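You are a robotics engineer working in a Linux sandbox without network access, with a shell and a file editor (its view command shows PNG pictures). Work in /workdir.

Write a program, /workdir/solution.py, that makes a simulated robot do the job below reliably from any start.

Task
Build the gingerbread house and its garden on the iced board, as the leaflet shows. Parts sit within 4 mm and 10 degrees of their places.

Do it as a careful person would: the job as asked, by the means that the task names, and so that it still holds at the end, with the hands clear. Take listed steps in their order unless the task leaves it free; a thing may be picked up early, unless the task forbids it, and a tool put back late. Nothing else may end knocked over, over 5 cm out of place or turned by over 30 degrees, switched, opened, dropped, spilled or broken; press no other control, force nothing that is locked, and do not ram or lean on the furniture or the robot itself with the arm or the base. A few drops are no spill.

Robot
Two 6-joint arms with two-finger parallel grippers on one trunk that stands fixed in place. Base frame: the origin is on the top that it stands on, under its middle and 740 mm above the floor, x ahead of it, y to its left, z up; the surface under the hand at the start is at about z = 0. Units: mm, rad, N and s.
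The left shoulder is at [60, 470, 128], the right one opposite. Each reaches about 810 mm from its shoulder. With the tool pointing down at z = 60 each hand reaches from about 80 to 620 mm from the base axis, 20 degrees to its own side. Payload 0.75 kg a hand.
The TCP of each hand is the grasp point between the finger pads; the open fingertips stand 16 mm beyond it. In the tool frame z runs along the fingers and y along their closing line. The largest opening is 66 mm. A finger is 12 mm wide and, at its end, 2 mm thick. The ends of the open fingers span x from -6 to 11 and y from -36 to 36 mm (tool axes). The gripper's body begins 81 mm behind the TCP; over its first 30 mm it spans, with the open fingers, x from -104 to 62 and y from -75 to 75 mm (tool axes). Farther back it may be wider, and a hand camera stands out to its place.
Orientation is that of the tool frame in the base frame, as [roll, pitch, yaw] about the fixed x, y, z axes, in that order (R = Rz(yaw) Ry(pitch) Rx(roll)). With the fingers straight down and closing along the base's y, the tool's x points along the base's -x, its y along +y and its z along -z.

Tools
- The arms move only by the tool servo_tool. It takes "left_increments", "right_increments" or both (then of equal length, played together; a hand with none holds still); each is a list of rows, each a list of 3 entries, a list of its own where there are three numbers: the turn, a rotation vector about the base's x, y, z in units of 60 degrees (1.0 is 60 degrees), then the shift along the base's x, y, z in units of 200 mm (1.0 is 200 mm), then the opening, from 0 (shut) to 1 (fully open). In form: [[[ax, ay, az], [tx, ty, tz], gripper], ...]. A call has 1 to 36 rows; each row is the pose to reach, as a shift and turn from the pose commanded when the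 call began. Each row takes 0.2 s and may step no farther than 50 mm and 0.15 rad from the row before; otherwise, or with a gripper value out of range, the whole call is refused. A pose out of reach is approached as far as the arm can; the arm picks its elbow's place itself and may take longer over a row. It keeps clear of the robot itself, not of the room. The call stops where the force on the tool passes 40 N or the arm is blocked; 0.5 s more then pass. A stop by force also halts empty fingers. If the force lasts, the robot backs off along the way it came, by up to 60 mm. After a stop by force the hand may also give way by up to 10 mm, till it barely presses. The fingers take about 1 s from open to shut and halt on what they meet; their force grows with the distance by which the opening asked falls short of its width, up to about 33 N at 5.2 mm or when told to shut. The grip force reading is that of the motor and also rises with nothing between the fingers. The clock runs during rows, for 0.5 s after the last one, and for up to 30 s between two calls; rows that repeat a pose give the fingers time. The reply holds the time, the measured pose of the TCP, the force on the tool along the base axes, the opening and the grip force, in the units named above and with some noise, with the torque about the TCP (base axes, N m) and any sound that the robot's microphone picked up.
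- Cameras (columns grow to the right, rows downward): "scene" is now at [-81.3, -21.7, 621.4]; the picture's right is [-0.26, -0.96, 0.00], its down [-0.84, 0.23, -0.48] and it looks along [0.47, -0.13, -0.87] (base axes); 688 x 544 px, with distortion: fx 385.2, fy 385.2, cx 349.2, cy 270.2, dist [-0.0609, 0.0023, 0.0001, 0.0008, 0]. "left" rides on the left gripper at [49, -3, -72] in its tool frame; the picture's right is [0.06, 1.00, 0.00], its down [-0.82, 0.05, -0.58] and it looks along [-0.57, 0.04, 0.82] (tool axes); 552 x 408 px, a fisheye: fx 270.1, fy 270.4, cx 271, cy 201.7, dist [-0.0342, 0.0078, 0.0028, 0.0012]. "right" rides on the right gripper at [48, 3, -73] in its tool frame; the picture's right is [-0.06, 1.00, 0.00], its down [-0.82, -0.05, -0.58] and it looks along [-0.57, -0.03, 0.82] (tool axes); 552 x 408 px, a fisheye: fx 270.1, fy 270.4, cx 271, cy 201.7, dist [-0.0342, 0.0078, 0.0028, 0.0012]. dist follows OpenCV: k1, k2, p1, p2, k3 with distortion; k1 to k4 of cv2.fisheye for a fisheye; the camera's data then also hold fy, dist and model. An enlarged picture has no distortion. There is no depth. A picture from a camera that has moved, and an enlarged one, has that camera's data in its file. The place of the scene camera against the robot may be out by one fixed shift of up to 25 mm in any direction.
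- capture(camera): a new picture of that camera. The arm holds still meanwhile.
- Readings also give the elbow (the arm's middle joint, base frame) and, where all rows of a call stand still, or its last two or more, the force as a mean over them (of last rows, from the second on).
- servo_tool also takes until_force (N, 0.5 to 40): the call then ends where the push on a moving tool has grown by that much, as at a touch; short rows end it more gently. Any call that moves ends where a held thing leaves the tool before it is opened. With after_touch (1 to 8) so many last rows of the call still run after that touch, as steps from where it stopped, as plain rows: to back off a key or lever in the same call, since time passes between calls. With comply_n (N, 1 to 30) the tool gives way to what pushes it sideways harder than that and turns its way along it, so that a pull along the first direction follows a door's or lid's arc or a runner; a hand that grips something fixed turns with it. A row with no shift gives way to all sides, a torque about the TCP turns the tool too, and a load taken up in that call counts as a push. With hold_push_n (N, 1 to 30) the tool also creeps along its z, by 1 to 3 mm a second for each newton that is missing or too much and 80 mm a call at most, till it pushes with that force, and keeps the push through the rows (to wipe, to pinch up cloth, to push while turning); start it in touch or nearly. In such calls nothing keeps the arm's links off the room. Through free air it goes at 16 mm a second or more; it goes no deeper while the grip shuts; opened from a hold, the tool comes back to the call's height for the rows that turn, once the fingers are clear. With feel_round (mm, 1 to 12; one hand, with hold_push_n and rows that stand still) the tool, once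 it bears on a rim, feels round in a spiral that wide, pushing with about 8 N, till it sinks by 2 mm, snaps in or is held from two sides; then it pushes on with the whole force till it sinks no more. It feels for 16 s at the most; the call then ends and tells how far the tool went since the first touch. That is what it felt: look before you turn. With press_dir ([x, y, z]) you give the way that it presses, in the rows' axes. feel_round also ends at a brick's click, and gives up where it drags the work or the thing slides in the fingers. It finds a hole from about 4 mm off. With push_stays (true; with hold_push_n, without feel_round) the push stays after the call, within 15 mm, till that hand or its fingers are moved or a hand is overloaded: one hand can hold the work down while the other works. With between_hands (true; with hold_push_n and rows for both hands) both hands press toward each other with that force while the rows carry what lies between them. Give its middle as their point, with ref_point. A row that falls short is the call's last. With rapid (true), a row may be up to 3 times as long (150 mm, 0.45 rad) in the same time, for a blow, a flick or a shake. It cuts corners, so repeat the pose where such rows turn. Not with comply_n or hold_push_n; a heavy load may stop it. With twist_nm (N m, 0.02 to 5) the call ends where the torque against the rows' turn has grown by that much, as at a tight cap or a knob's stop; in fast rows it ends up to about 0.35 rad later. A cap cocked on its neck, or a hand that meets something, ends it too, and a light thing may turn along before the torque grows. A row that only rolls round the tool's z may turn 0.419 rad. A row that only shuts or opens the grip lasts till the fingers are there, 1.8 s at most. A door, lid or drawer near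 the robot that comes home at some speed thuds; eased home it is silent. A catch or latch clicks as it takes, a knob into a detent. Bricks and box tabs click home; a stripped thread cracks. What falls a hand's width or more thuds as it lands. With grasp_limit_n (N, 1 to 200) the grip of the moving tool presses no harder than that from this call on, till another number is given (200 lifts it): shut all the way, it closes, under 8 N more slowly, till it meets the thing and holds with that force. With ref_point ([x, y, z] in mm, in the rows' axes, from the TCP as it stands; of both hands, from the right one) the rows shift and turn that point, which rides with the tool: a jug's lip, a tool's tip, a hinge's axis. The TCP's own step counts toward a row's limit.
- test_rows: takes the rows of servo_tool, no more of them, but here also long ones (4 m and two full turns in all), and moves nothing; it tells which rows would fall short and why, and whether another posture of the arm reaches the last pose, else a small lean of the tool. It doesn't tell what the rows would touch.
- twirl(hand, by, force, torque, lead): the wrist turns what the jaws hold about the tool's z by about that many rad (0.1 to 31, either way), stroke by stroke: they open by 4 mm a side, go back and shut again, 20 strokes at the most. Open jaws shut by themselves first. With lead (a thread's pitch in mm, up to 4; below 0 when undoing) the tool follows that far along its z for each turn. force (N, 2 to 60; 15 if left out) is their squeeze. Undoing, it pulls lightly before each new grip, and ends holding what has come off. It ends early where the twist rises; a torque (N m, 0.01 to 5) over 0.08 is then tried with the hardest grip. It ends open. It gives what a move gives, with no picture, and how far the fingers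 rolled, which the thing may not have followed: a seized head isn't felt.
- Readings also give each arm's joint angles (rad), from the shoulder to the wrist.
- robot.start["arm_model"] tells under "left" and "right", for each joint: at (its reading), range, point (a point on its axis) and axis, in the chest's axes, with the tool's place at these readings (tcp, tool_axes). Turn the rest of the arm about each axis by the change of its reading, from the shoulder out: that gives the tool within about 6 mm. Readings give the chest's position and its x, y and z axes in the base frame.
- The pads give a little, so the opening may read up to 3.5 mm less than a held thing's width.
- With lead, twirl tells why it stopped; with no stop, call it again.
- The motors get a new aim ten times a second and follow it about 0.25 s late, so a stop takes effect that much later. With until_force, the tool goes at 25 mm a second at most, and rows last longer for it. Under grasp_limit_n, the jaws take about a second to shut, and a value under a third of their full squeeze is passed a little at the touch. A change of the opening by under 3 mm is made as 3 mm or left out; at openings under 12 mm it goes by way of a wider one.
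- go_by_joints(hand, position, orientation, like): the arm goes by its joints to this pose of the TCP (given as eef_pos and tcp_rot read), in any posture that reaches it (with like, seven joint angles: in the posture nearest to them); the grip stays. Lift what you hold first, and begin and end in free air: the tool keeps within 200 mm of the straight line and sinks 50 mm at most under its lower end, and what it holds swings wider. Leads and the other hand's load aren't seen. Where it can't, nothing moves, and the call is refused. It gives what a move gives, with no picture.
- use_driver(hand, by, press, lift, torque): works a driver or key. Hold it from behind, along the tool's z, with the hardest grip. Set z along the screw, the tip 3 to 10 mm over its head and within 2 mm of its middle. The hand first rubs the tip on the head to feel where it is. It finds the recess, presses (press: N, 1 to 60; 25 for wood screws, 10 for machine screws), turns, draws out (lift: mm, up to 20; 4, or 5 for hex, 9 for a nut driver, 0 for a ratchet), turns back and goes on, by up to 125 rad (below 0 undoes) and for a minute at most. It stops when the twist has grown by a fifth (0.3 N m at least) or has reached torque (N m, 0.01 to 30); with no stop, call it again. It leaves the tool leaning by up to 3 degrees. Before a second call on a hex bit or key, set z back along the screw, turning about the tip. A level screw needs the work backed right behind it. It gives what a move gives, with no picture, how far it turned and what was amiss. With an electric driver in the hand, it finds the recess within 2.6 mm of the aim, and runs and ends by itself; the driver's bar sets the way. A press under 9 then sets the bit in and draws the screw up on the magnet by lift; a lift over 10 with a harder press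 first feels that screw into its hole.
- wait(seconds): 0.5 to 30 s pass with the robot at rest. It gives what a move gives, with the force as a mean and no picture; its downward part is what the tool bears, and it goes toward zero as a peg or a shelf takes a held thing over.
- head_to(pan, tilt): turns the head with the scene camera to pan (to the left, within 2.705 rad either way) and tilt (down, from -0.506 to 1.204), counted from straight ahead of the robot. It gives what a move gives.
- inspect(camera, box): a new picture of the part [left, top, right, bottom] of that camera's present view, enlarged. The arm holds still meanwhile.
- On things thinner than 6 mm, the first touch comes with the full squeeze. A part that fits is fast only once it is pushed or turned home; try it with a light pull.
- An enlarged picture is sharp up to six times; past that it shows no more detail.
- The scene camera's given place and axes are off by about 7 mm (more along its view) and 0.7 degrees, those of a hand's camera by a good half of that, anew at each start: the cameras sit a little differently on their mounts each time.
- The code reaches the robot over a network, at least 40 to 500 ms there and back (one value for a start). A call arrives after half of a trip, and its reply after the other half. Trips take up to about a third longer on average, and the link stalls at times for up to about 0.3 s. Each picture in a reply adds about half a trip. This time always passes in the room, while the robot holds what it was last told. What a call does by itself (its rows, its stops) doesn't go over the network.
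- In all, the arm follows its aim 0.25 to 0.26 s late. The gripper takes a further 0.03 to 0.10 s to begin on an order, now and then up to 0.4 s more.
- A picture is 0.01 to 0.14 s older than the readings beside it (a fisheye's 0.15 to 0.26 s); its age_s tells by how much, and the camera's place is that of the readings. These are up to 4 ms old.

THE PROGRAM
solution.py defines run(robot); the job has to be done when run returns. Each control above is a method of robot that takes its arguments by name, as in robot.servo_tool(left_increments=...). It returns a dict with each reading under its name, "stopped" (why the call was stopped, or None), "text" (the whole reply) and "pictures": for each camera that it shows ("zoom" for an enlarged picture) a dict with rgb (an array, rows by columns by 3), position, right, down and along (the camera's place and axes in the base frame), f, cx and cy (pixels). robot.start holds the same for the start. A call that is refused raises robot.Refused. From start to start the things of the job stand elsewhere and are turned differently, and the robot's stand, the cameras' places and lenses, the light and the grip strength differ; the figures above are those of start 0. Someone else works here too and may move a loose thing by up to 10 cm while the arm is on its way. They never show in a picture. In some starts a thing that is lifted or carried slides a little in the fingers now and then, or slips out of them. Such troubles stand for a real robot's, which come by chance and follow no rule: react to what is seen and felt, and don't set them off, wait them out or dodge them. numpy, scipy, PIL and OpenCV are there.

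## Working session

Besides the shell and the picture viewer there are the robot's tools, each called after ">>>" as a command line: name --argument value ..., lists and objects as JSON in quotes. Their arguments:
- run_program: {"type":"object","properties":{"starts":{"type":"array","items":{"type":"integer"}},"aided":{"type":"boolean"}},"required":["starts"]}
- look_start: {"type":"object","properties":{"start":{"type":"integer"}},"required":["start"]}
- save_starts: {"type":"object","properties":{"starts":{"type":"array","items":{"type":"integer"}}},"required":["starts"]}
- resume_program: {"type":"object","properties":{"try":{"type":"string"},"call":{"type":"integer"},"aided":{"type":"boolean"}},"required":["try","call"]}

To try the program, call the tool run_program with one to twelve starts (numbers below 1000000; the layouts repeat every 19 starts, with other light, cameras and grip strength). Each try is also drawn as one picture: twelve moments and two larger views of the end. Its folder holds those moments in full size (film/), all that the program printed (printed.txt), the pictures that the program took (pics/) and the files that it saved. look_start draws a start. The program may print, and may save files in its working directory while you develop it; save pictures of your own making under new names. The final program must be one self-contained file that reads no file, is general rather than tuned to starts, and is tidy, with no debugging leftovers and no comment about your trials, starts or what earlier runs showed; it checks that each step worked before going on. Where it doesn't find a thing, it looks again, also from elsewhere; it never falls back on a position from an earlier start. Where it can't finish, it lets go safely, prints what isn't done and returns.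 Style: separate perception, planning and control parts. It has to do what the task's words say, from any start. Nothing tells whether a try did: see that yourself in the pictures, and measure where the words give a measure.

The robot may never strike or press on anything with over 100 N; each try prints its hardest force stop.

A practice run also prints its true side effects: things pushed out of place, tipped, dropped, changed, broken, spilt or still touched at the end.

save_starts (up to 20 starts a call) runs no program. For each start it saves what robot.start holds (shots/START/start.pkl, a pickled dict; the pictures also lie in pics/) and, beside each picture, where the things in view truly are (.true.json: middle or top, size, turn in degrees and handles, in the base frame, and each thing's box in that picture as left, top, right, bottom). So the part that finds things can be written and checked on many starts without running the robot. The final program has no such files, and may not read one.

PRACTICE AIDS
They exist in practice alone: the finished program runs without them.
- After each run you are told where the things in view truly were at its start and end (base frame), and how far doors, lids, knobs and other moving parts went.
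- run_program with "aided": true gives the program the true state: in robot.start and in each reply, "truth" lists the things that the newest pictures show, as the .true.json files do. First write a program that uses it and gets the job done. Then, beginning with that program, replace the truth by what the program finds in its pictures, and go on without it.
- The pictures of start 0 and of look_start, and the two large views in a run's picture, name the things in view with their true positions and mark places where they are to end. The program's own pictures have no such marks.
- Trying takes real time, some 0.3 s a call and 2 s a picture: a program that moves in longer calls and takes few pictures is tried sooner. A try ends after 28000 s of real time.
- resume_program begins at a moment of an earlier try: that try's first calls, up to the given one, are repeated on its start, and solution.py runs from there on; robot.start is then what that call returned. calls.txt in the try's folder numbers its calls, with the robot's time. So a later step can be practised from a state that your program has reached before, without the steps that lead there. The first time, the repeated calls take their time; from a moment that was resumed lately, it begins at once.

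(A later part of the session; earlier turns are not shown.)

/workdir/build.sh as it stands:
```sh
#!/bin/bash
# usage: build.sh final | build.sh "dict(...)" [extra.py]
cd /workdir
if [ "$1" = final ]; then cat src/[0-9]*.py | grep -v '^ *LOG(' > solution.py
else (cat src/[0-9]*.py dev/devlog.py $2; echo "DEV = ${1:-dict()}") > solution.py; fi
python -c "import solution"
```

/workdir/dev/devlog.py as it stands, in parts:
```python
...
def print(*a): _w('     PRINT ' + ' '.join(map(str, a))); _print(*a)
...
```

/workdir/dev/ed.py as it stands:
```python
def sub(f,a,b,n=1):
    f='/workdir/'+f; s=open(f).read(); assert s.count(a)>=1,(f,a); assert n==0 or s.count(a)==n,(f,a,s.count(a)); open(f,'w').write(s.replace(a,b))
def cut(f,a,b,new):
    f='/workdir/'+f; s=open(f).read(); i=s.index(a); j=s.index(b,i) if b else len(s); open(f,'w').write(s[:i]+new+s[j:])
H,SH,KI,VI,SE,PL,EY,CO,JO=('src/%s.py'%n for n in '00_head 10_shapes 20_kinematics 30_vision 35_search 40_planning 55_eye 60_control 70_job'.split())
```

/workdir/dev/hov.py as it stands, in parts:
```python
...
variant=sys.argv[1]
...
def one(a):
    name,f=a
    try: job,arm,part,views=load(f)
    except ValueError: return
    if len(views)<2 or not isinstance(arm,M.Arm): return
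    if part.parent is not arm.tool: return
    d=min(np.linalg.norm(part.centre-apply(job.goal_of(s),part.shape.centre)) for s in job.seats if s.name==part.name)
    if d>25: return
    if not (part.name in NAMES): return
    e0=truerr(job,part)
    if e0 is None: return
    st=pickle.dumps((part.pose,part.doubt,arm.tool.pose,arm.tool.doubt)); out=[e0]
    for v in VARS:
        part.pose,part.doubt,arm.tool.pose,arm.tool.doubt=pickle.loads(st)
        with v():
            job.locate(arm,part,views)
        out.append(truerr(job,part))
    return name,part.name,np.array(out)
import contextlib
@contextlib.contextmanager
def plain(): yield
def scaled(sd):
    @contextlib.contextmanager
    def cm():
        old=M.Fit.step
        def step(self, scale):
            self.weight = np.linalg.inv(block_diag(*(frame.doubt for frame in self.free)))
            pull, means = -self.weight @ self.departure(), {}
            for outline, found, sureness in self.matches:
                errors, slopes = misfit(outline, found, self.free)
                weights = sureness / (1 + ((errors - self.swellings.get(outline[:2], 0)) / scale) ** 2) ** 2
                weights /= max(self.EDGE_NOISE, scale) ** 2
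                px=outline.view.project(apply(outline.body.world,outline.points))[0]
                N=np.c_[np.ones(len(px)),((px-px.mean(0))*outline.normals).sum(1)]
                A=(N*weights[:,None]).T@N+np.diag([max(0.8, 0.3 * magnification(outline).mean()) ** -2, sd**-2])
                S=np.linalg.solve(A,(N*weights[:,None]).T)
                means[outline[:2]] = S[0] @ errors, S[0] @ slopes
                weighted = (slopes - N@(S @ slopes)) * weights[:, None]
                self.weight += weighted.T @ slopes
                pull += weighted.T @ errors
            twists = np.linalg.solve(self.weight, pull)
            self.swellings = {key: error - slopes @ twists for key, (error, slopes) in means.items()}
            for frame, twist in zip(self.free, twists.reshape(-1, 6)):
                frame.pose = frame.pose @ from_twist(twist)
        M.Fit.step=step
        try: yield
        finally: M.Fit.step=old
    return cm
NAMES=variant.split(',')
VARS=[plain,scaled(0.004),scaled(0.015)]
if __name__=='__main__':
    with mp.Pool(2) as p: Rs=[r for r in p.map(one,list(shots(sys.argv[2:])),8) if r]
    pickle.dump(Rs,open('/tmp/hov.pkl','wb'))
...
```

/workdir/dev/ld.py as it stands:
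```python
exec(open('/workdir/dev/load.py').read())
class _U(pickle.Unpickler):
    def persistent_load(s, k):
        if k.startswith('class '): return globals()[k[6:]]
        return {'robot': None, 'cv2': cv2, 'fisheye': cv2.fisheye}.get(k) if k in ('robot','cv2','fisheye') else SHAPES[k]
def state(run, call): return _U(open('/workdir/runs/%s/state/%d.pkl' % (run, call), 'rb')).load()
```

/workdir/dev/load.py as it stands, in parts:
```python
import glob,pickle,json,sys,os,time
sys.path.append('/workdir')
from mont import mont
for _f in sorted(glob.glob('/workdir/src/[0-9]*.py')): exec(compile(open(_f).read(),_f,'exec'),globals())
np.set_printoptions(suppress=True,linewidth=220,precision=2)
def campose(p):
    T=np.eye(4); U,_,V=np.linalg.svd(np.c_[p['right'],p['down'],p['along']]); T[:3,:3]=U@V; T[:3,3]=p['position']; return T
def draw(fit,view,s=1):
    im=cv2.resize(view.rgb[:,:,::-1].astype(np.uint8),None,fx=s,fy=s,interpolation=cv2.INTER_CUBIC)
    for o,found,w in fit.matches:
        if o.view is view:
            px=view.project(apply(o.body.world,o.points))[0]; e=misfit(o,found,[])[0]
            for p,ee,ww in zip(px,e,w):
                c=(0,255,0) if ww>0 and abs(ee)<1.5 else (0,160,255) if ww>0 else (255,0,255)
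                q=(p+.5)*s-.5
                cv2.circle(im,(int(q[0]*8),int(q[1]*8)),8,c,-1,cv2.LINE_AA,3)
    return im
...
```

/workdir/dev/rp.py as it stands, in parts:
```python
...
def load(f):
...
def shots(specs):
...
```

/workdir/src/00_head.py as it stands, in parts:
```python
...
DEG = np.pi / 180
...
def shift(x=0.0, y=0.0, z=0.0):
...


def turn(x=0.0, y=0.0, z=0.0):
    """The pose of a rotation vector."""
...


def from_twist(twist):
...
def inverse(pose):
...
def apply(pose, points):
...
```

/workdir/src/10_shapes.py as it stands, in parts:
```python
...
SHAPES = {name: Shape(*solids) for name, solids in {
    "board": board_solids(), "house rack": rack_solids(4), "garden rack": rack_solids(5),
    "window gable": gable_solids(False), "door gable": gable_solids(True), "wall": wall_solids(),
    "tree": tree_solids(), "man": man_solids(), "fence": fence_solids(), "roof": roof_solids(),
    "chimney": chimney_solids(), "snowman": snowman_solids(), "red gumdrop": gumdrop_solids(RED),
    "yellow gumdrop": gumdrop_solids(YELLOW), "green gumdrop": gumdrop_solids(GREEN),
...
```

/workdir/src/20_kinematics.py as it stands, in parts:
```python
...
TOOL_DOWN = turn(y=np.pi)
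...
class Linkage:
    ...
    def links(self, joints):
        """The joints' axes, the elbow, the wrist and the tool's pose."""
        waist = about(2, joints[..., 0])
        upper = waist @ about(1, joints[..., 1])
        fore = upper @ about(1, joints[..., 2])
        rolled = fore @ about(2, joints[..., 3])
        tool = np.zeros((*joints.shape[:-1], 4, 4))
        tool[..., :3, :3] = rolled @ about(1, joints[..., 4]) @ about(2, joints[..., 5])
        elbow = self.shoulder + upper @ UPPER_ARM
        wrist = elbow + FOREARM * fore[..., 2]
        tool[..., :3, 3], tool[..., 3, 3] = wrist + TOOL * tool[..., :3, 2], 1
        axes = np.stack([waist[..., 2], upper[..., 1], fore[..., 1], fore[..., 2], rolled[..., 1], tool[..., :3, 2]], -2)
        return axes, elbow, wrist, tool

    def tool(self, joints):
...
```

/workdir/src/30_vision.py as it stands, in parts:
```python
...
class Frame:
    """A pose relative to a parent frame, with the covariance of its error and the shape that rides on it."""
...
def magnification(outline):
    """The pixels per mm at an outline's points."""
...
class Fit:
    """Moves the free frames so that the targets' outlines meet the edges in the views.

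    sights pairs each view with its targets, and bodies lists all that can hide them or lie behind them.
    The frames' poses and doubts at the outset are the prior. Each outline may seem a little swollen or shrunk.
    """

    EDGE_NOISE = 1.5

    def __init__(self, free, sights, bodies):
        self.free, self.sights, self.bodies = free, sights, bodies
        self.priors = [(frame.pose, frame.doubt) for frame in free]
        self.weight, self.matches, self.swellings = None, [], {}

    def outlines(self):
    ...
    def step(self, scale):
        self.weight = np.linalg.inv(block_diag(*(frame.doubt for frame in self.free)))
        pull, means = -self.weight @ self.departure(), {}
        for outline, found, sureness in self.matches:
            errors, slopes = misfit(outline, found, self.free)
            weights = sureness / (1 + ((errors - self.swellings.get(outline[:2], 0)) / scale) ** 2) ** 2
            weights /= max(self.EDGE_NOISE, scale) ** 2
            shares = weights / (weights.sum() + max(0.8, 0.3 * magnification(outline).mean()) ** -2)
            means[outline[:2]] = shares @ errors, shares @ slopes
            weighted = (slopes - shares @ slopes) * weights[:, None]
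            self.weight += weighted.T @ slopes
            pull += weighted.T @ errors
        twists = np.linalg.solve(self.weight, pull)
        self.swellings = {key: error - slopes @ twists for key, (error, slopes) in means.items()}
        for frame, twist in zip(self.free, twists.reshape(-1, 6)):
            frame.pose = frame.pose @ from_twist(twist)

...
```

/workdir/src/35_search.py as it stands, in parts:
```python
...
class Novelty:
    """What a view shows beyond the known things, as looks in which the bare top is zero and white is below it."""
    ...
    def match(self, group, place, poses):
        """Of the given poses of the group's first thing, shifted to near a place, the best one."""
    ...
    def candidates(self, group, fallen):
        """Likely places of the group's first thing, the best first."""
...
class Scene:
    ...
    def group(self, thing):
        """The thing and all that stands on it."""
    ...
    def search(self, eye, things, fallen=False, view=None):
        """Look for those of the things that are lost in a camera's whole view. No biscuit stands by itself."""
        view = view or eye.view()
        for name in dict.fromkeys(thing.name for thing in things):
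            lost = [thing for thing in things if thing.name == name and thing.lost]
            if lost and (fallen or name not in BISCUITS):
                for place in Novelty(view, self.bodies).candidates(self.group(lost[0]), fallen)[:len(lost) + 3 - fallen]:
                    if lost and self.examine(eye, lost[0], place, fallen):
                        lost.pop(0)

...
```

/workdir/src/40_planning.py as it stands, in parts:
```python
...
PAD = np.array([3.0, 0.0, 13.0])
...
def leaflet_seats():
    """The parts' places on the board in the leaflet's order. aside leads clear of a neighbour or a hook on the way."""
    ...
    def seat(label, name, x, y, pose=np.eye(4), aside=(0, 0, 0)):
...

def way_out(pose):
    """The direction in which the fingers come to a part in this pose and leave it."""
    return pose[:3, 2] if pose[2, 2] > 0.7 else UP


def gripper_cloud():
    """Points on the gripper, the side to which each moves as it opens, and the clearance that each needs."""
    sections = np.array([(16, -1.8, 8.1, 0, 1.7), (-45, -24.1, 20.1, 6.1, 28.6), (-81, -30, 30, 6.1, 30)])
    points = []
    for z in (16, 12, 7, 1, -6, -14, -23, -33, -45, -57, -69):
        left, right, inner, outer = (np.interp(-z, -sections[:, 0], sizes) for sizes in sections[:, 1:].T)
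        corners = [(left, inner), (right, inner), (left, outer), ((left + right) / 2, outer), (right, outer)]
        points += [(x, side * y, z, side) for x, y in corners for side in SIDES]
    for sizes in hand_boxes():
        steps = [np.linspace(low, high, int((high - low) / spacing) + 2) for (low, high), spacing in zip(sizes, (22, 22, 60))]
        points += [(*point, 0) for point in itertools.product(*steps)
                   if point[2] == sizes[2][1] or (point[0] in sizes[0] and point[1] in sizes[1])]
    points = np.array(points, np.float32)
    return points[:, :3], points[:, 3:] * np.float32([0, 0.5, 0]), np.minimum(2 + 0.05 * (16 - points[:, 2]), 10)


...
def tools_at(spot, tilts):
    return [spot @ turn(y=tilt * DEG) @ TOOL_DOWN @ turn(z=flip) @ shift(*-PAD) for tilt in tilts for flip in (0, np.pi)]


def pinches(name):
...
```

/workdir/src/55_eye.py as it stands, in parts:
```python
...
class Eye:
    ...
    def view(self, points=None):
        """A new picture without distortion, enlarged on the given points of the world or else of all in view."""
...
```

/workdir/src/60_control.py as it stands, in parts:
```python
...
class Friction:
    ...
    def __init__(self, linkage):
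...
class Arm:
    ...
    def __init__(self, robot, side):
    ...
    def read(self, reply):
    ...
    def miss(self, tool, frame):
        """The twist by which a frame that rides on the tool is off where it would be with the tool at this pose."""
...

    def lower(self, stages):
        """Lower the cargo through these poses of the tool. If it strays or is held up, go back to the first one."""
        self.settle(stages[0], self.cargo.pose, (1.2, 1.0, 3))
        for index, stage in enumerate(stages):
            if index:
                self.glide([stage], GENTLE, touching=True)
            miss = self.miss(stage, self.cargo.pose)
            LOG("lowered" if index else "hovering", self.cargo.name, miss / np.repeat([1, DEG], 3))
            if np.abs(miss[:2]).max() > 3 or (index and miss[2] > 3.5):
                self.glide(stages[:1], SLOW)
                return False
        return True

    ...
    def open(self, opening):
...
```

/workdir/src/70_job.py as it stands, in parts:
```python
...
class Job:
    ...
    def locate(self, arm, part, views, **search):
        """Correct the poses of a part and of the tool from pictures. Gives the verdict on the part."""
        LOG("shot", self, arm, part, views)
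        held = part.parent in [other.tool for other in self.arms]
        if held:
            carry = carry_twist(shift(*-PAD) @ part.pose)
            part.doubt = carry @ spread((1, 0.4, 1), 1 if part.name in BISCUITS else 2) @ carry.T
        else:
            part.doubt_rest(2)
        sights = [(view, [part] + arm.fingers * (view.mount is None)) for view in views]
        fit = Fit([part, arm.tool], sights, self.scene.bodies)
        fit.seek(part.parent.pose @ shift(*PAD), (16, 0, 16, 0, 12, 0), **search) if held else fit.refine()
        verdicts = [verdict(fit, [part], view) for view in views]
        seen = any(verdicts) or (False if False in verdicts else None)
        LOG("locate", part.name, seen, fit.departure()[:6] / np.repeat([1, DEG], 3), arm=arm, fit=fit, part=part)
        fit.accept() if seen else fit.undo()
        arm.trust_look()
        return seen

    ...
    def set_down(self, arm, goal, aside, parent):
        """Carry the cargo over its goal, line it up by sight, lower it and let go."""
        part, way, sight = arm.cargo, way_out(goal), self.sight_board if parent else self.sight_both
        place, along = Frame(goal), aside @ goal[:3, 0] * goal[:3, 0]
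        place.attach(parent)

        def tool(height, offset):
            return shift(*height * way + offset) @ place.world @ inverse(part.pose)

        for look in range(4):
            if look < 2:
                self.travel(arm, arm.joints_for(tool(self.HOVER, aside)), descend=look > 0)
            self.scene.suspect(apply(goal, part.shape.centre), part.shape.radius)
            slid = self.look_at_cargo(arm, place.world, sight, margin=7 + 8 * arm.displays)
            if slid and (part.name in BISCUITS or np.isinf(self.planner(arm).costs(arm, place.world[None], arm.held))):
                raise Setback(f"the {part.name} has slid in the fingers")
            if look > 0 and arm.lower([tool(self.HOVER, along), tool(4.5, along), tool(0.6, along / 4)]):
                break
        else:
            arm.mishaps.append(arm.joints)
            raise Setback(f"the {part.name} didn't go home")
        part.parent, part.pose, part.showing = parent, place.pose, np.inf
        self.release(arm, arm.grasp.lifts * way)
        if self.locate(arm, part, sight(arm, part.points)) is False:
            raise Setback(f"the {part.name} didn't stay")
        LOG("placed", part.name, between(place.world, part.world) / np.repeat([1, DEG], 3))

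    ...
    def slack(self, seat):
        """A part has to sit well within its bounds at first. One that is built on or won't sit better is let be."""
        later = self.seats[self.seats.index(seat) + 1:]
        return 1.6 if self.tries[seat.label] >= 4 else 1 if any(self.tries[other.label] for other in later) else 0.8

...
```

```bash
cd /workdir/dev; python - <<'EOF'
s=open('hov.py').read()
s=s.replace("def scaled(sd):","def scaled(sd,hand=1e-5):")
s=s.replace("** -2, sd**-2])","** -2, (sd if outline.view.mount is None else hand)**-2])")
s=s.replace("VARS=[plain,scaled(0.004),scaled(0.015)]","VARS=[plain,scaled(0.015),scaled(0.015,0.015)]")
s=s.replace("list(shots(sys.argv[2:])),8)","list(hovers(sys.argv[2:])),4)")
s=s.replace("import contextlib","""import contextlib,re
def hovers(globs):
    for g in globs:
        for d in sorted(glob.glob('/workdir/runs/'+g)):
            L=[l for l in open(d+'/log.txt') if ' seek ' not in l and ' settle ' not in l]
            for a,b in zip(L,L[1:]):
                if (m:=re.search(r'locate (.*?) (True|None).* #(\\d+) ',a)) and ' hovering ' in b and m.group(1) in NAMES:
                    yield os.path.basename(d)+':'+m.group(3),d+'/shots/%03d.pkl'%int(m.group(3))
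""")
open('hov.py','w').write(s)
EOF
time python hov.py "roof,chimney,snowman,wall,door gable,window gable,tree,man,fence,red gumdrop" '027_*'
```

```text
roof 27
  mean [ 0.26 -0.07 -1.02] sd [0.72 0.53 0.86] max [1.61 1.8  2.49]
  mean [-0.1   0.68 -0.96] sd [0.58 1.   0.87] max [1.65 2.26 2.77]
  mean [-0.13  0.34 -0.37] sd [0.56 0.81 0.83] max [1.55 1.67 2.32]
  mean [-0.15 -0.07  0.28] sd [0.53 0.45 0.58] max [1.31 1.   1.42]
chimney 13
  mean [-0.71 -0.18  0.6 ] sd [0.64 0.6  0.42] max [1.65 1.15 1.2 ]
  mean [-0.22 -0.4   0.35] sd [0.65 0.57 0.5 ] max [1.46 1.49 0.96]
  mean [-0.22 -0.4   0.36] sd [0.65 0.57 0.5 ] max [1.44 1.47 0.94]
  mean [-0.24 -0.43  0.34] sd [0.59 0.53 0.46] max [1.33 1.48 0.97]
snowman 12
  mean [-0.15  0.05  0.5 ] sd [0.34 0.7  0.55] max [0.9  1.32 1.35]
  mean [-0.15 -0.02  0.4 ] sd [0.37 0.75 0.36] max [0.87 1.52 1.  ]
  mean [-0.14 -0.02  0.38] sd [0.36 0.75 0.36] max [0.87 1.51 0.95]
  mean [-0.14 -0.03  0.38] sd [0.36 0.72 0.36] max [0.87 1.38 0.95]
wall 24
  mean [-0.21 -0.21  0.12] sd [0.4  0.47 0.64] max [1.   1.26 1.14]
  mean [-0.23 -0.36 -0.01] sd [0.35 0.64 0.85] max [0.81 1.94 2.8 ]
  mean [-0.23 -0.38 -0.03] sd [0.35 0.67 0.92] max [0.81 2.24 3.47]
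  mean [-0.23 -0.34 -0.  ] sd [0.35 0.5  0.75] max [0.8  1.39 2.36]
door gable 12
  mean [-0.32  0.1  -0.29] sd [0.43 0.33 0.41] max [0.98 0.79 0.88]
  mean [-0.25  0.08 -0.49] sd [0.41 0.32 0.36] max [0.83 0.79 1.01]
  mean [-0.27 -0.05 -0.22] sd [0.43 0.29 0.39] max [0.93 0.63 0.79]
  mean [-0.27 -0.03 -0.25] sd [0.43 0.29 0.38] max [0.93 0.64 0.79]
window gable 14
  mean [-0.44  0.14 -0.6 ] sd [0.95 0.51 0.42] max [1.85 0.86 1.74]
  mean [-0.28  0.08 -0.48] sd [0.81 0.47 0.31] max [1.57 0.87 1.07]
  mean [-0.31 -0.09 -0.22] sd [0.82 0.46 0.31] max [1.59 0.86 0.92]
  mean [-0.31 -0.09 -0.23] sd [0.82 0.46 0.31] max [1.58 0.86 0.91]
tree 24
  mean [-0.22 -0.    0.12] sd [0.51 0.61 0.46] max [1.38 1.42 0.81]
  mean [-0.19 -0.12 -0.18] sd [0.47 0.64 0.41] max [1.13 1.61 0.85]
  mean [-0.17 -0.19 -0.04] sd [0.45 0.63 0.38] max [1.   1.62 0.66]
  mean [-0.18 -0.18 -0.05] sd [0.45 0.63 0.38] max [1.02 1.63 0.69]
man 12
  mean [-0.11 -0.12  0.44] sd [0.26 0.36 0.56] max [0.59 0.87 1.53]
  mean [-0.14 -0.19  0.17] sd [0.34 0.36 0.54] max [0.64 0.95 1.13]
  mean [-0.14 -0.19  0.26] sd [0.33 0.35 0.51] max [0.64 0.92 1.17]
  mean [-0.13 -0.18  0.19] sd [0.34 0.35 0.49] max [0.64 0.9  0.98]
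fence 24
  mean [0.17 0.02 0.17] sd [0.55 0.63 0.62] max [1.34 1.36 1.83]
  mean [ 0.25 -0.05  0.21] sd [0.56 0.61 0.66] max [1.33 1.31 1.58]
  mean [ 0.25 -0.05  0.21] sd [0.56 0.62 0.66] max [1.33 1.32 1.58]
  mean [ 0.24 -0.04  0.08] sd [0.57 0.6  0.58] max [1.3  1.3  1.63]
red gumdrop 24
  mean [-0.33  0.68 -0.13] sd [0.42 0.77 0.45] max [1.01 1.76 0.96]
  mean [-0.33  0.66 -0.32] sd [0.41 0.73 1.  ] max [0.98 1.57 4.69]
  mean [-0.33  0.66 -0.32] sd [0.41 0.73 1.  ] max [0.98 1.57 4.69]
  mean [-0.34  0.66 -0.12] sd [0.42 0.75 0.42] max [0.98 1.62 0.95]
real	4m48.097s
user	9m24.385s
sys	0m5.268s
```

```bash
cd /workdir; python dev/rel.py '02[67]_*' snowman; python dev/rel.py '02[67]_*' chimney
```

```text
t75 snowm tilt 12 close.y 0.0 low [-0.1  0.5  1. ] [0 0 1] [0 1 1] [0 1 1] seen [0.2 0.8 0.7]
t76 snowm tilt 12 close.y 0.0 low [-1.2  2.5  0.8] [-1  4  1] [-1  4  1] [-1  4  1] seen [-0.9  2.2  1.5]
t77 snowm tilt  0 close.y 0.3 low [-0.2 -1.3  0.6] [ 0 -1  1] [ 0 -1  1] [ 0 -1  1] seen [-0.1 -1.2  1.5]
t78 snowm tilt  0 close.y 0.3 low [0.1 0.2 0.9] [0 1 1] [0 1 1] [0 1 1] seen [-0.   0.3  1.3]
t79 snowm tilt  0 close.y 0.3 low [ 0.7 -0.2  0.4] [ 1 -1  1] [ 1 -1  1] [ 1 -1  1] seen [0.7 0.1 1.4]
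t80 snowm tilt 25 close.y 0.2 low [-0.3 -0.8  1.6] [0 0 1] [0 0 1] [0 0 1] seen [-0.4 -0.5  0.1]
t81 snowm tilt 11 close.y 1.0 low [0.6 0.8 0.3] [0 0 1] [-1  0  1] [-1  0  1] seen [0.8 0.9 1.4]
t82 snowm tilt 13 close.y 0.7 low [-0.3 -0.1  0.3] [0 1 1] [0 1 1] [0 1 1] seen [-0.3  0.2  1.3]
t84 snowm tilt 13 close.y 0.7 low [ 0.4 -0.4  0.7] [0 0 1] [0 0 1] [0 0 1] seen [ 0.2 -0.5  1.2]
t85 snowm tilt  0 close.y 0.3 low [ 0.6 -0.7  0.2] [1 1 1] [0 1 1] [0 1 1] seen [ 0.4 -0.3  1.5]
t86 snowm tilt 11 close.y 0.3 low [-0.2  0.   1.1] [0 0 1] [-1 -1  1] [-1 -1  1] seen [-0.2  0.1  1.4]
t87 snowm tilt  0 close.y 0.3 low [-0.2  1.8  2.4] [1 3 2] [1 3 1] [1 3 1] seen [0.2 2.2 1.5]
t88 snowm tilt  0 close.y 0.3 low [0.2 0.3 0.9] [1 2 1] [1 1 1] [1 1 1] seen [0.4 0.2 1.5]
t89 snowm tilt 12 close.y 0.7 low [ 1.  -0.5  0.4] [2 2 1] [2 2 1] [2 2 1] seen [ 0.9 -0.5 -0.1]
t90 snowm tilt  0 close.y 0.3 low [ 0.2 -0.2  0.7] [ 0 -1  1] [ 0 -1  1] [ 0 -1  1] seen [ 0.2 -0.3  1.4]
t91 snowm tilt  0 close.y 0.3 low [-0.1  0.7  0.5] [0 1 1] [0 1 1] [0 1 1] seen [-0.1  0.6  1.4]
t92 snowm tilt  0 close.y 0.3 low [-0.5  0.1  0.8] [0 1 1] [0 1 1] [0 1 1] seen [-0.3  0.6  1.5]
t93 snowm tilt  2 close.y 1.0 low [ 0.7 -0.3  1. ] [ 0 -2  1] [-1 -2  1] [-1 -2  1] seen [ 0.5 -0.6  1.5]
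t94 snowm tilt 13 close.y 0.7 low [-1.4  0.8  0.6] [2 0 1] [2 0 1] [2 0 1] seen [-1.4  0.6  1.3]
t95 snowm tilt 11 close.y 0.9 low [-0.3  1.2  0.6] [1 1 1] [1 1 1] [1 1 1] seen [-0.   1.4  1.3]
t96 snowm tilt  0 close.y 0.3 low [0.4 0.2 0.8] [1 1 1] [1 1 1] [1 1 1] seen [0.4 0.5 1.4]
t97 snowm tilt  2 close.y 0.9 low [0.4 0.6 1.1] [-1  1  1] [-1  1  1] [-1  1  1] seen [0.5 0.7 1.3]
t98 snowm tilt 63 close.y 0.3 low [ 0.9 -0.4  0.8] [ 0 -2  2] [ 0 -4  1] [ 0 -4  1] seen [-0.1  3.3  1.3]
t75 chimn tilt 30 close.y 1.0 low [ 0.3 -0.9  2. ] [-1  1  3] [1 1 1] [1 1 1] seen [-0.5 -0.6  0.2]
t76 chimn tilt 42 close.y 1.0 low [ 0.3 -1.1  0.2] [-1  1  1] [-1  1  1] [-1  1  1] seen [ 0.3 -1.   0.7]
t77 chimn tilt 40 close.y 1.0 low [ 0.9 -0.9  0.7] [1 0 2] [0 0 1] [0 0 1] seen [ 0.  -1.4  0.3]
t78 chimn tilt 48 close.y 1.0 low [ 0.  -0.4  0.8] [-1  0  2] [-1  0  1] [-1  0  1] seen [-0.  -0.5  0. ]
t79 chimn tilt 42 close.y 1.0 low [0.1 0.5 1.3] [0 1 2] [1 1 1] [1 1 1] seen [-0.2  1.1  0.3]
t80 chimn tilt 30 close.y 1.0 low [ 0.2 -0.7  1.1] [-1  0  2] [1 1 1] [1 1 1] seen [ 0.  -0.5  0.1]
t81 chimn tilt 40 close.y 1.0 low [0.8 1.2 0.7] [1 2 2] [1 2 1] [1 2 1] seen [-0.2  1.2  0.5]
t82 chimn tilt 31 close.y 1.0 low [-0.2  1.   0.4] [0 2 1] [-1  2  1] [-1  2  1] seen [-1.   1.6  0.3]
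t84 chimn tilt 30 close.y 1.0 low [ 0.2 -0.2  2.6] [0 1 3] [-1  0  1] [-1  0  1] seen [-0.1 -0.8  0.6]
t85 chimn tilt 42 close.y 0.0 low [ 0.4 -0.7  1.1] [-2  2  2] [-1  2  1] [-1  2  1] seen [ 0.7 -0.6  1.2]
t86 chimn tilt 40 close.y 1.0 low [0.5 2.4 1.4] [-1 -2  2] [ 1 -3  1] [ 1 -3  1] seen [-0.3  2.4  0.2]
t87 chimn tilt  8 close.y 1.0 low [-0.6  0.8 -0.2] [ 1 -1  0] [0 4 1] [0 4 1] seen [ 0.1 -3.2  0.7]
t88 chimn tilt 40 close.y 1.0 low [1.1 0.1 2. ] [1 1 1] [1 2 1] [1 2 1] seen [ 0.2 -0.3  0.3]
t89 chimn tilt 11 close.y 1.0 low [ 0.7  0.8 -0.7] [0 2 0] [-1  2  1] [-1  2  1] seen [-0.3  0.4  0.4]
t90 chimn tilt 30 close.y 1.0 low [0.2 0.9 0. ] [1 0 0] [1 1 1] [1 1 1] seen [-0.5  0.1  0.4]
t91 chimn tilt 42 close.y 1.0 low [-0.4 -1.2  0.8] [-1 -1  2] [ 0 -1  1] [ 0 -1  1] seen [-0.5 -0.4  0.3]
t92 chimn tilt 40 close.y 1.0 low [ 0.7 -0.1  0.5] [1 0 1] [-1  1  1] [-1  1  1] seen [-0.9 -0.5  0.8]
t93 chimn tilt 30 close.y 1.0 low [ 1.3  0.7 -0.5] [1 1 0] [1 0 1] [1 0 1] seen [-0.2 -0.9  0.6]
t94 chimn tilt 31 close.y 1.0 low [ 0.6 -0.6  1.2] [0 1 2] [0 6 1] [0 5 1] seen [ 0.5 -3.3  0.4]
t94 chimn tilt 20 close.y 1.0 low [ 0.5 -0.2  0.9] [0 1 1] [0 1 1] [0 1 1] seen [ 0.6 -0.1  0.6]
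t95 chimn tilt 42 close.y 1.0 low [ 0.1 -0.2  2.7] [0 0 4] [-1  0  1] [-1  0  1] seen [-0.1 -0.1  0.7]
t96 chimn tilt 40 close.y 1.0 low [0.5 0.2 0.2] [1 2 0] [0 2 1] [0 2 1] seen [-0.5  0.2  0.5]
t97 chimn tilt 48 close.y 1.0 low [ 0.8 -1.1 -0.2] [ 0 -1  1] [ 0 -1  1] [ 0 -1  1] seen [-0.1 -0.5  0.3]
t98 chimn tilt 42 close.y 1.0 low [0.5 0.6 0.6] [1 1 2] [1 1 1] [1 1 1] seen [-0.2  0.5  0.5]
```

```bash
cd /workdir; cat > dev/low.py <<'EOF'
import sys,glob,re,numpy as np,collections
np.set_printoptions(precision=2,suppress=True,linewidth=200)
D=collections.defaultdict(list)
for run in sorted(glob.glob('/workdir/runs/'+sys.argv[1])):
    seq=[]
    for l in open(run+'/log.txt'):
        if m:=re.match(r' *\d+ c(\d+) plan (.*?) (left|right) (\w+)',l): kind=m.group(4)
        if m:=re.match(r' *\d+ c(\d+) (hovering|lowered|placed) (.*?) \[(.*?)\]',l):
            v=np.array(m.group(4).split(),float)
            if m.group(2)=='hovering': seq=[]
            seq.append(v)
            if m.group(2)=='placed' and kind=='seat' and len(seq)==4: D[m.group(3).split()[-1]].append(seq)
for n,v in D.items():
    v=np.array(v); lat=np.linalg.norm(v[:,:,:2],axis=2)
    print('%-8s'%n,len(v),'hover',np.percentile(lat[:,0],[50,90,100]),'mid',np.percentile(lat[:,1],[50,90,100]),'last',np.percentile(lat[:,2],[50,90,100]),'>1.8: %d'%(lat[:,2]>1.8).sum(),'z',np.percentile(v[:,2,2],[0,10,50,90]),'seen',np.percentile(lat[:,3],[50,90,100]))
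EOF
python dev/low.py '02[67]_*'; grep -h PRINT runs/027_*/log.txt | sort | uniq -c | sort -rn
```

```text
gable    24 hover [0.77 1.57 2.1 ] mid [0.8  1.53 2.13] last [0.54 1.15 1.41] >1.8: 0 z [-0.7  -0.57 -0.1   0.41] seen [0.46 1.2  1.3 ]
wall     24 hover [0.67 1.34 1.49] mid [0.86 1.41 1.58] last [0.91 1.6  2.2 ] >1.8: 1 z [0.1  0.2  0.75 1.78] seen [1.08 2.2  2.81]
roof     26 hover [0.84 1.53 2.91] mid [1.12 2.07 2.6 ] last [0.86 1.76 2.89] >1.8: 3 z [-1.4 -0.9 -0.2  0.5] seen [1.01 3.29 4.91]
chimney  13 hover [0.85 1.   1.12] mid [0.7  1.18 1.36] last [0.92 1.34 1.48] >1.8: 0 z [-0.7  -0.44  0.5   1.84] seen [0.54 2.77 3.34]
tree     24 hover [0.92 1.44 2.01] mid [0.88 1.13 1.58] last [0.77 1.13 1.58] >1.8: 0 z [-0.4  -0.27  0.1   0.4 ] seen [0.74 1.25 1.49]
snowman  12 hover [0.5  1.09 1.35] mid [0.83 2.09 2.2 ] last [0.74 1.57 1.81] >1.8: 1 z [0.4  0.51 0.8  1.09] seen [0.82 2.14 3.3 ]
man      12 hover [0.82 1.59 2.45] mid [0.63 1.44 2.  ] last [0.64 1.06 1.14] >1.8: 0 z [-0.2  -0.09  0.4   1.89] seen [0.56 1.19 1.35]
gumdrop  72 hover [0.79 1.39 1.94] mid [0.86 1.43 2.7 ] last [0.7  1.26 2.11] >1.8: 2 z [-2.    0.11  0.7   1.59] seen [0.92 1.41 2.3 ]
fence    24 hover [0.72 1.13 1.33] mid [0.55 1.14 1.3 ] last [0.56 1.07 1.22] >1.8: 0 z [-0.2   0.23  0.9   1.67] seen [0.69 1.19 2.68]
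     12      PRINT The house and its garden are built.
      3      PRINT window gable: the window gable has slid in the fingers
      2      PRINT left wall: the wall has slid in the fingers
      1      PRINT snowman: a move was stopped: stopped in row 18 (right hand): the held thing left the tool; the commanded pose is now the measured one
      1      PRINT right roof: the roof isn't where it was
      1      PRINT right fence: the fence has slid in the fingers
      1      PRINT real 2068 s, robot calls 1714 s, cpu 240 s
      1      PRINT real 1896 s, robot calls 1615 s, cpu 185 s
      1      PRINT real 1894 s, robot calls 1581 s, cpu 214 s
      1      PRINT real 1888 s, robot calls 1610 s, cpu 178 s
      1      PRINT real 1875 s, robot calls 1588 s, cpu 180 s
      1      PRINT real 1859 s, robot calls 1541 s, cpu 215 s
      1      PRINT real 1856 s, robot calls 1562 s, cpu 191 s
      1      PRINT real 1783 s, robot calls 1509 s, cpu 172 s
      1      PRINT real 1755 s, robot calls 1469 s, cpu 177 s
      1      PRINT real 1699 s, robot calls 1434 s, cpu 165 s
      1      PRINT real 1685 s, robot calls 1416 s, cpu 166 s
      1      PRINT real 1656 s, robot calls 1396 s, cpu 157 s
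      1      PRINT man: the man has slid in the fingers
      1      PRINT left yellow gumdrop: the yellow gumdrop isn't where it was
      1      PRINT left green gumdrop: the green gumdrop isn't where it was
      1      PRINT left fence: the fence has slid in the fingers
      1      PRINT door gable: the door gable has slid in the fingers
      1      PRINT board: the snowman isn't where it was
```

```bash
cd /workdir; grep -n -B12 -A6 "placed chimney" runs/027_start87/log.txt | cut -c1-210 | grep -v seek; grep -n -B9 -A3 "placed chimney" runs/027_start94/log.txt | cut -c1-210 | grep -v seek | head -12; head -c 600 runs/027_start87/calls.txt; ls runs/027_start87
```

```text
250- 798 c299   board [ 0.1  0.2  0.  -0.  -0.  -0.1] corr [-0.3 -0.2  0.4  0.2 -0.1 -0. ] #113 316/338 | 94/95
252- 798 c299 locate chimney True [ 0.1  0.7 -1.1  1.4  0.1 -0.4] corr [ 0.2 -0.2  0.5  0.2 -0.1 -0. ] #114 45/69 | 61/83 2/2 49/56 ERR [ 0.4  0.2 -0.2] tilt 1/0
253- 809 c303   board [ 0.  -0.3 -0.  -0.  -0.   0. ] corr [-0.1 -0.4  0.   0.1 -0.  -0. ] #115 68/110 | 310/311
255- 809 c303 locate chimney True [ 0.  -0.1 -0.   0.3 -0.   0.2] corr [ 0.2 -0.   0.2  0.2 -0.1  0. ] #116 82/95 | 21/26 0/0 42/46 ERR [ 0.7 -0.5  0.3] tilt 1/1
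256- 809 c303 settle left [-0.2  0.8  0.2  0.3 -0.4  0.1]
257- 809 c303 hovering chimney [-0.2  0.8  0.2  0.3 -0.4  0.1]
258- 812 c304 lowered chimney [-0.   1.2  0.6 -0.1 -0.1  0.2]
259- 814 c305 lowered chimney [-0.6  0.8 -0.2 -0.1  0.1  0.2]
260- 825 c310   board [ 0.1  0.2  0.1 -0.  -0.   0. ] corr [-0.  -0.5 -0.1  0.2 -0.1  0. ] #117 121/127 | 309/311
261- 825 c310 locate chimney True [ 0.1 -3.2  0.7  0.1 -0.2  0.4] corr [ 0.5 -0.1  0.3  0.2 -0.3  0.1] #118 168/172 | 45/48 3/4 46/54 ERR [ 0.   0.5 -0.1] tilt 0/0
262: 825 c310 placed chimney [ 0.1 -3.2  0.7  0.1 -0.2  0.4]
263- 831 c312 agreement door gable 0.86 inf
265- 834 c313 confirm door gable True [-0.1 -0.1 -0.   0.1  0.   0.1] #119 166/175
266- 834 c313 agreement chimney 0.95 inf
268- 836 c314 confirm chimney True [-0.1  0.5 -0.1  0.5  0.2 -0. ] #120 64/67
230- 824 c282   board [-0.1  0.1 -0.  -0.1  0.  -0. ] corr [-0.5  0.   0.2  0.2 -0.  -0. ] #114 221/221 | 303/424
232- 824 c282 locate chimney True [ 0.2  0.5 -0.3  0.7 -0.6 -0.1] corr [-0.  -0.1  0.2  0.1 -0.1 -0. ] #115 68/92 | 40/41 14/15 56/58 ERR [0.  0.6 0.2] tilt 1/1
233- 827 c283 settle left [ 0.4  0.7 -0.2  0.1 -0.3 -0.1]
234- 827 c283 hovering chimney [ 0.4  0.7 -0.2  0.1 -0.3 -0.1]
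235- 828 c284 lowered chimney [-0.1 -0.1  1.6 -0.2  0.  -0.3]
236- 830 c285 lowered chimney [ 0.6 -0.6  1.2 -0.3  0.1  0.1]
237- 839 c290   board [ 0.1  0.1  0.1  0.  -0.  -0. ] corr [-0.3 -0.2 -0.1  0.1 -0.1 -0. ] #116 36/37 | 309/424
238- 839 c290 locate chimney True [ 0.5 -3.3  0.4  1.8  0.2 -0.1] corr [ 0.2  0.1  0.3  0.2 -0.2  0. ] #117 147/155 | 50/52 31/31 46/54 ERR [ 0.4  0.7 -0.7] tilt 2/0
239: 839 c290 placed chimney [ 0.5 -3.3  0.4  1.8  0.2 -0.1]
240- 846 c292 agreement door gable 0.85 inf
242- 849 c293 confirm door gable True [-0.1 -0.2 -0.   0.2 -0.  -0. ] #118 159/171
--
1 0.8 s go_by_joints
2 1.6 s go_by_joints
3 5.9 s servo_tool
4 6.0 s capture
5 10.3 s servo_tool
6 10.4 s capture
7 11.7 s head_to
8 11.8 s capture
9 12.0 s inspect
10 12.8 s inspect
11 14.6 s inspect
12 15.8 s inspect
13 18.6 s inspect
14 20.8 s inspect
15 21.5 s inspect
16 22.2 s inspect
17 23.0 s inspect
18 25.6 s inspect
19 26.9 s inspect
20 28.0 s inspect
21 28.5 s inspect
22 29.4 s inspect
23 29.9 s inspect
24 30.8 s inspect
25 31.3 s inspect
26 35.7 s servo_tool
27 37.3 s servo_tool
28 38.4 s wait
29 38.6 s inspect
30 40.3 s servo_tool
31 41.4 s wait
32 41.5 s inspect
33 43.2 s servo_tocalls.txt
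film
film.png
fits
log.txt
pics
printed.txt
shots
solution.py
state
truth.pkl
```

```bash
cd /workdir; cat > dev/drag.py <<'EOF'
exec(open('/workdir/dev/ld.py').read())
import sys,glob,re,collections
np.set_printoptions(precision=1,suppress=True,linewidth=200)
D=collections.defaultdict(list)
for g in sys.argv[1:]:
  for run in sorted(glob.glob('/workdir/runs/'+g)):
    T={}
    try:
        f=open(run+'/truth.pkl','rb')
        while True: n,t=pickle.load(f); T[n]=t
    except (EOFError,FileNotFoundError): pass
    c=None
    for l in open(run+'/log.txt'):
        if m:=re.match(r' *\d+ c(\d+) step (.*)',l): label=m.group(2).strip()
        if m:=re.match(r' *\d+ c(\d+) plan (.*?) (left|right) (\w+) [\d.]+ \[(.*?)\]',l): G=from_twist(np.array(m.group(5).split(),float)); kind=m.group(4)
        if m:=re.match(r' *\d+ c(\d+) gripped (.*?) ([\d.]+) ([\d.]+) ',l): w=float(m.group(3))-float(m.group(4))
        if m:=re.match(r' *\d+ c(\d+) lowered (.*?) \[(.*?)\]',l): c=int(m.group(1)); low=np.array(m.group(3).split(),float)
        if (m:=re.match(r' *\d+ c(\d+) placed (.*?) \[(.*?)\]',l)) and kind=='seat' and c:
            name=m.group(2); seat=next((s for s in leaflet_seats() if s.label==label),None); out=[]
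            if not seat: continue
            for n in (c,c+1,c+2):
                b=[t for t in T.get(n,[]) if 'board' in t['name']]
                if not b: continue
                S=shift(*b[0]['centre'][:2])@turn(z=b[0]['yaw']*DEG)@seat.pose; P=[apply(inverse(S),t['centre'])-SHAPES[name].centre for t in T[n] if t['name'].endswith(name)]
                P=[p for p in P if np.linalg.norm(p)<25]; out+=P[:1]
            if len(out)==3:
                d=out[1]-out[0]; e=out[2]-out[1]; y=G[:3,1].copy()
                if name=='roof': d[0]=0
                big=np.hypot(*d[:2])>2.4 or np.hypot(*e[:2])>2.4
                D[name].append(big)
                if big: print(run[-11:],label,'tilt %2.0f'%np.degrees(np.arccos(min(-G[2,2],1))),'close',y.round(1),'w %.1f'%w,'low',low[:3],*[o.round(0) for o in out])
print({n:(sum(v),len(v)) for n,v in D.items()})
EOF
python dev/drag.py '02[3-7]_*'
```

```text
023_start49 left roof tilt 25 close [0. 1. 0.] w -1.2 low [ 1.5 -1.  -0.7] [ 0. -0.  0.] [-0.  5. -0.] [0. 2. 0.]
025_start56 chimney tilt 31 close [0. 1. 0.] w -2.9 low [ 0.2 -0.3  1.1] [0. 1. 2.] [1. 7. 1.] [2. 6. 1.]
027_start87 left roof tilt 26 close [ 0. -1. -0.] w -1.7 low [-1.6 -0.3 -0.1] [-4.  1.  1.] [-0.  5. -0.] [0. 5. 0.]
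027_start87 chimney tilt  8 close [0. 1. 0.] w -3.1 low [-0.6  0.8 -0.2] [ 1. -1. -0.] [0. 4. 1.] [0. 4. 1.]
027_start88 right roof tilt 37 close [0. 1. 0.] w -1.4 low [ 1.   0.3 -0.9] [-2. -1.  0.] [ 1. -4.  1.] [ 1. -3.  1.]
027_start92 left roof tilt 14 close [0. 1. 0.] w -1.5 low [ 0.6  0.7 -1. ] [-2.  2.  1.] [1. 5. 0.] [1. 3. 0.]
027_start94 chimney tilt 31 close [0. 1. 0.] w -2.9 low [ 0.6 -0.6  1.2] [0. 1. 2.] [0. 6. 1.] [0. 5. 1.]
{'window gable': (np.int64(0), 44), 'wall': (np.int64(0), 83), 'door gable': (np.int64(0), 46), 'roof': (np.int64(4), 88), 'chimney': (np.int64(3), 44), 'tree': (np.int64(0), 79), 'snowman': (np.int64(0), 40), 'man': (np.int64(0), 40), 'red gumdrop': (np.int64(0), 75), 'fence': (np.int64(0), 80)}
```

```bash
cd /workdir; cp -r src src_bak6; python - <<'EOF'
exec(open('/workdir/dev/ed.py').read())
sub(VI,'''    The frames' poses and doubts at the outset are the prior. Each outline may seem a little swollen or shrunk.
    """
''','''    The frames' poses and doubts at the outset are the prior. Each outline may seem a little swollen or shrunk,
    and larger or smaller by the share size_doubt, which keeps a partly hidden thing's size from telling its distance.
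    """
''')
sub(VI,'''    def __init__(self, free, sights, bodies):
        self.free, self.sights, self.bodies = free, sights, bodies
''','''    def __init__(self, free, sights, bodies, size_doubt=1e-5):
        self.free, self.sights, self.bodies, self.size_doubt = free, sights, bodies, size_doubt
''')
sub(VI,'''            shares = weights / (weights.sum() + max(0.8, 0.3 * magnification(outline).mean()) ** -2)
            means[outline[:2]] = shares @ errors, shares @ slopes
            weighted = (slopes - shares @ slopes) * weights[:, None]
''','''            growths = np.array([np.ones(len(found)), ((found - found.mean(0)) * outline.normals).sum(1)])
            doubts = np.array([max(0.8, 0.3 * magnification(outline).mean()), self.size_doubt])
            shares = np.linalg.solve(growths * weights @ growths.T + np.diag(doubts ** -2), growths * weights)
            means[outline[:2]] = shares[0] @ errors, shares[0] @ slopes
            weighted = (slopes - growths.T @ (shares @ slopes)) * weights[:, None]
''')
sub(JO,'''        fit = Fit([part, arm.tool], sights, self.scene.bodies)
''','''        fit = Fit([part, arm.tool], sights, self.scene.bodies, *[0.015] * (len(views) > 1))
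''')
EOF
cd dev; python - <<'EOF'
s=open('hov.py').read()
s=s.replace("if part.parent is not arm.tool: return","if (part.parent is not arm.tool)==(WHEN=='hovering'): return")
s=s.replace("' hovering ' in b","' %s '%WHEN in b")
s=s.replace("NAMES=variant.split(',')","NAMES=variant.split(','); WHEN=os.environ.get('WHEN','hovering')")
s=s.replace("VARS=[plain,scaled(0.015),scaled(0.015,0.015)]","VARS=[scaled(1e-5),plain]")
open('hov.py','w').write(s)
EOF
time WHEN=placed python hov.py "roof,chimney,snowman,wall,door gable,red gumdrop" '027_*'
```

```text
roof 26
  mean [ 0.    1.   -0.04] sd [0.66 1.46 0.  ] max [1.59 4.69 0.04]
  mean [-0.14 -0.15  0.08] sd [0.53 0.51 0.15] max [1.18 1.1  0.35]
  mean [-0.15 -0.23  0.16] sd [0.53 0.52 0.18] max [1.19 1.08 0.47]
chimney 13
  mean [-0.14 -1.34 -0.7 ] sd [0.66 1.65 0.  ] max [1.09 5.   0.7 ]
  mean [-0.43 -0.71 -0.19] sd [0.58 0.63 0.17] max [1.19 1.73 0.42]
  mean [-0.44 -0.69 -0.29] sd [0.57 0.62 0.14] max [1.21 1.6  0.5 ]
snowman 12
  mean [-0.5  -0.18 -1.1 ] sd [0.88 1.55 0.  ] max [2.   3.55 1.1 ]
  mean [-0.25 -0.26  0.17] sd [0.31 0.72 0.42] max [0.67 1.56 1.19]
  mean [-0.29 -0.08  0.05] sd [0.32 0.98 0.46] max [0.67 2.19 1.21]
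wall 24
  mean [-0.4   0.46 -0.9 ] sd [0.58 0.96 0.  ] max [1.5 2.2 0.9]
  mean [-0.18 -0.23 -0.86] sd [0.37 0.8  0.13] max [1.15 1.76 1.4 ]
  mean [-0.18 -0.11 -0.88] sd [0.39 0.75 0.11] max [1.2  1.4  1.31]
door gable 12
  mean [ 0.08  0.41 -0.8 ] sd [0.61 0.64 0.  ] max [1.1  1.51 0.8 ]
  mean [-0.17 -0.04 -0.67] sd [0.28 0.4  0.06] max [0.53 0.85 0.77]
  mean [-0.17 -0.05 -0.62] sd [0.29 0.4  0.07] max [0.54 0.86 0.75]
red gumdrop 24
  mean [-0.33  0.24 -1.44] sd [0.66 0.69 0.2 ] max [1.53 1.43 2.4 ]
  mean [-0.29  0.77 -1.32] sd [0.36 0.64 0.17] max [1.   1.74 1.91]
  mean [-0.3   0.79 -1.32] sd [0.37 0.64 0.17] max [0.98 1.82 1.96]
real	0m42.018s
user	1m22.476s
sys	0m0.336s
```

```bash
cd /workdir; python - <<'EOF'
exec(open('/workdir/dev/ed.py').read())
sub(JO,'''        fit = Fit([part, arm.tool], sights, self.scene.bodies, *[0.015] * (len(views) > 1))
''','''        fit = Fit([part, arm.tool], sights, self.scene.bodies, size_doubt=0.015 if held else 1e-5)
''')
sub(PL,'''def way_out(pose):''','''def release_height(name):
    """How far over its place a part is let go. A roof's plate lies so near the fingertips that it mustn't be pressed."""
    return 2.2 if name == "roof" else 0.6


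def way_out(pose):''')
sub(CO,'''    def lower(self, stages):
        """Lower the cargo through these poses of the tool. If it strays or is held up, go back to the first one."""
''','''    def lower(self, stages, slack):
        """Lower the cargo through these poses of the tool. If it strays or is held up, go back to the first one.

        At the last pose it has to be within the slack of its place.
        """
''')
sub(CO,'''            if np.abs(miss[:2]).max() > 3 or (index and miss[2] > 3.5):
''','''            strays = np.linalg.norm(miss[:2]) > slack if stage is stages[-1] else np.abs(miss[:2]).max() > 3
            if strays or (index and miss[2] > 3.5):
''')
sub(JO,'''            if look > 0 and arm.lower([tool(self.HOVER, along), tool(4.5, along), tool(0.6, along / 4)]):
''','''            stages = [tool(self.HOVER, along), tool(low + 4, along), tool(low, along / 4)]
            if look > 0 and arm.lower(stages, slack=1.2 + 0.7 * look):
''')
sub(JO,'''        place, along = Frame(goal), aside @ goal[:3, 0] * goal[:3, 0]
''','''        place, along, low = Frame(goal), aside @ goal[:3, 0] * goal[:3, 0], release_height(part.name)
''')
sub(JO,"for other in later) else 0.8","for other in later) else 0.7")
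EOF
./build.sh "dict()"; cd dev; time python sim.py 7:0 | tail -5; awk 'length>120{print FILENAME": "FNR": "length}' ../src/*.py
```

```text
7:0 x369 21s t:Rh3.5 
../src/20_kinematics.py: 47: 121
../src/35_search.py: 344: 121
../src/40_planning.py: 56: 121
../src/40_planning.py: 74: 126
../src/40_planning.py: 116: 121
real	0m21.314s
user	0m35.050s
sys	0m1.788s
```

```bash
cd /workdir; python - <<'EOF'
exec(open('/workdir/dev/ed.py').read())
sub(KI,'''        axes = np.stack([waist[..., 2], upper[..., 1], fore[..., 1], fore[..., 2], rolled[..., 1], tool[..., :3, 2]], -2)
        return axes, elbow, wrist, tool
''','''        axes = [waist[..., 2], upper[..., 1], fore[..., 1], fore[..., 2], rolled[..., 1], tool[..., :3, 2]]
        return np.stack(axes, -2), elbow, wrist, tool
''')
sub(SE,'''                for place in Novelty(view, self.bodies).candidates(self.group(lost[0]), fallen)[:len(lost) + 3 - fallen]:
''','''                places = Novelty(view, self.bodies).candidates(self.group(lost[0]), fallen)
                for place in places[:len(lost) + 3 - fallen]:
''')
sub(PL,'''"""How far over its place a part is let go. A roof's plate lies so near the fingertips that it mustn't be pressed."""''',
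 '''"""How far over its place a part is let go. A roof needs more, or the fingertips would bear on its plate."""''')
sub(PL,'''        steps = [np.linspace(low, high, int((high - low) / spacing) + 2) for (low, high), spacing in zip(sizes, (22, 22, 60))]
''','''        steps = [np.linspace(*ends, int(np.ptp(ends) / spacing) + 2) for ends, spacing in zip(sizes, (22, 22, 60))]
''')
sub(PL,'''    return [spot @ turn(y=tilt * DEG) @ TOOL_DOWN @ turn(z=flip) @ shift(*-PAD) for tilt in tilts for flip in (0, np.pi)]
''','''    return [spot @ turn(y=tilt * DEG) @ TOOL_DOWN @ turn(z=flip) @ shift(*-PAD)
            for tilt in tilts for flip in (0, np.pi)]
''')
EOF
./build.sh "dict()"; awk 'length>120{print FILENAME": "FNR": "length}' src/*.py; cd dev; python sim.py 7:0 | tail -5; python rp.py odd '027_start88' | tail -8
```

```text
7:0 x369 22s t:Rh3.5 
Traceback (most recent call last):
  File "/workdir/dev/rp.py", line 34, in <module>
    job,arm,part,views=load(f); held=part.parent in [a.tool for a in job.arms]; p0=part.pose.copy()
                       ~~~~^^^
  File "/workdir/dev/rp.py", line 13, in load
    job,arm,part,views,truth=M._U(open(f,'rb')).load(); R.truth=truth; M._S['job']=job
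    ^^^^^^^^^^^^^^^^^^^^^^^^
ValueError: too many values to unpack (expected 5)
```

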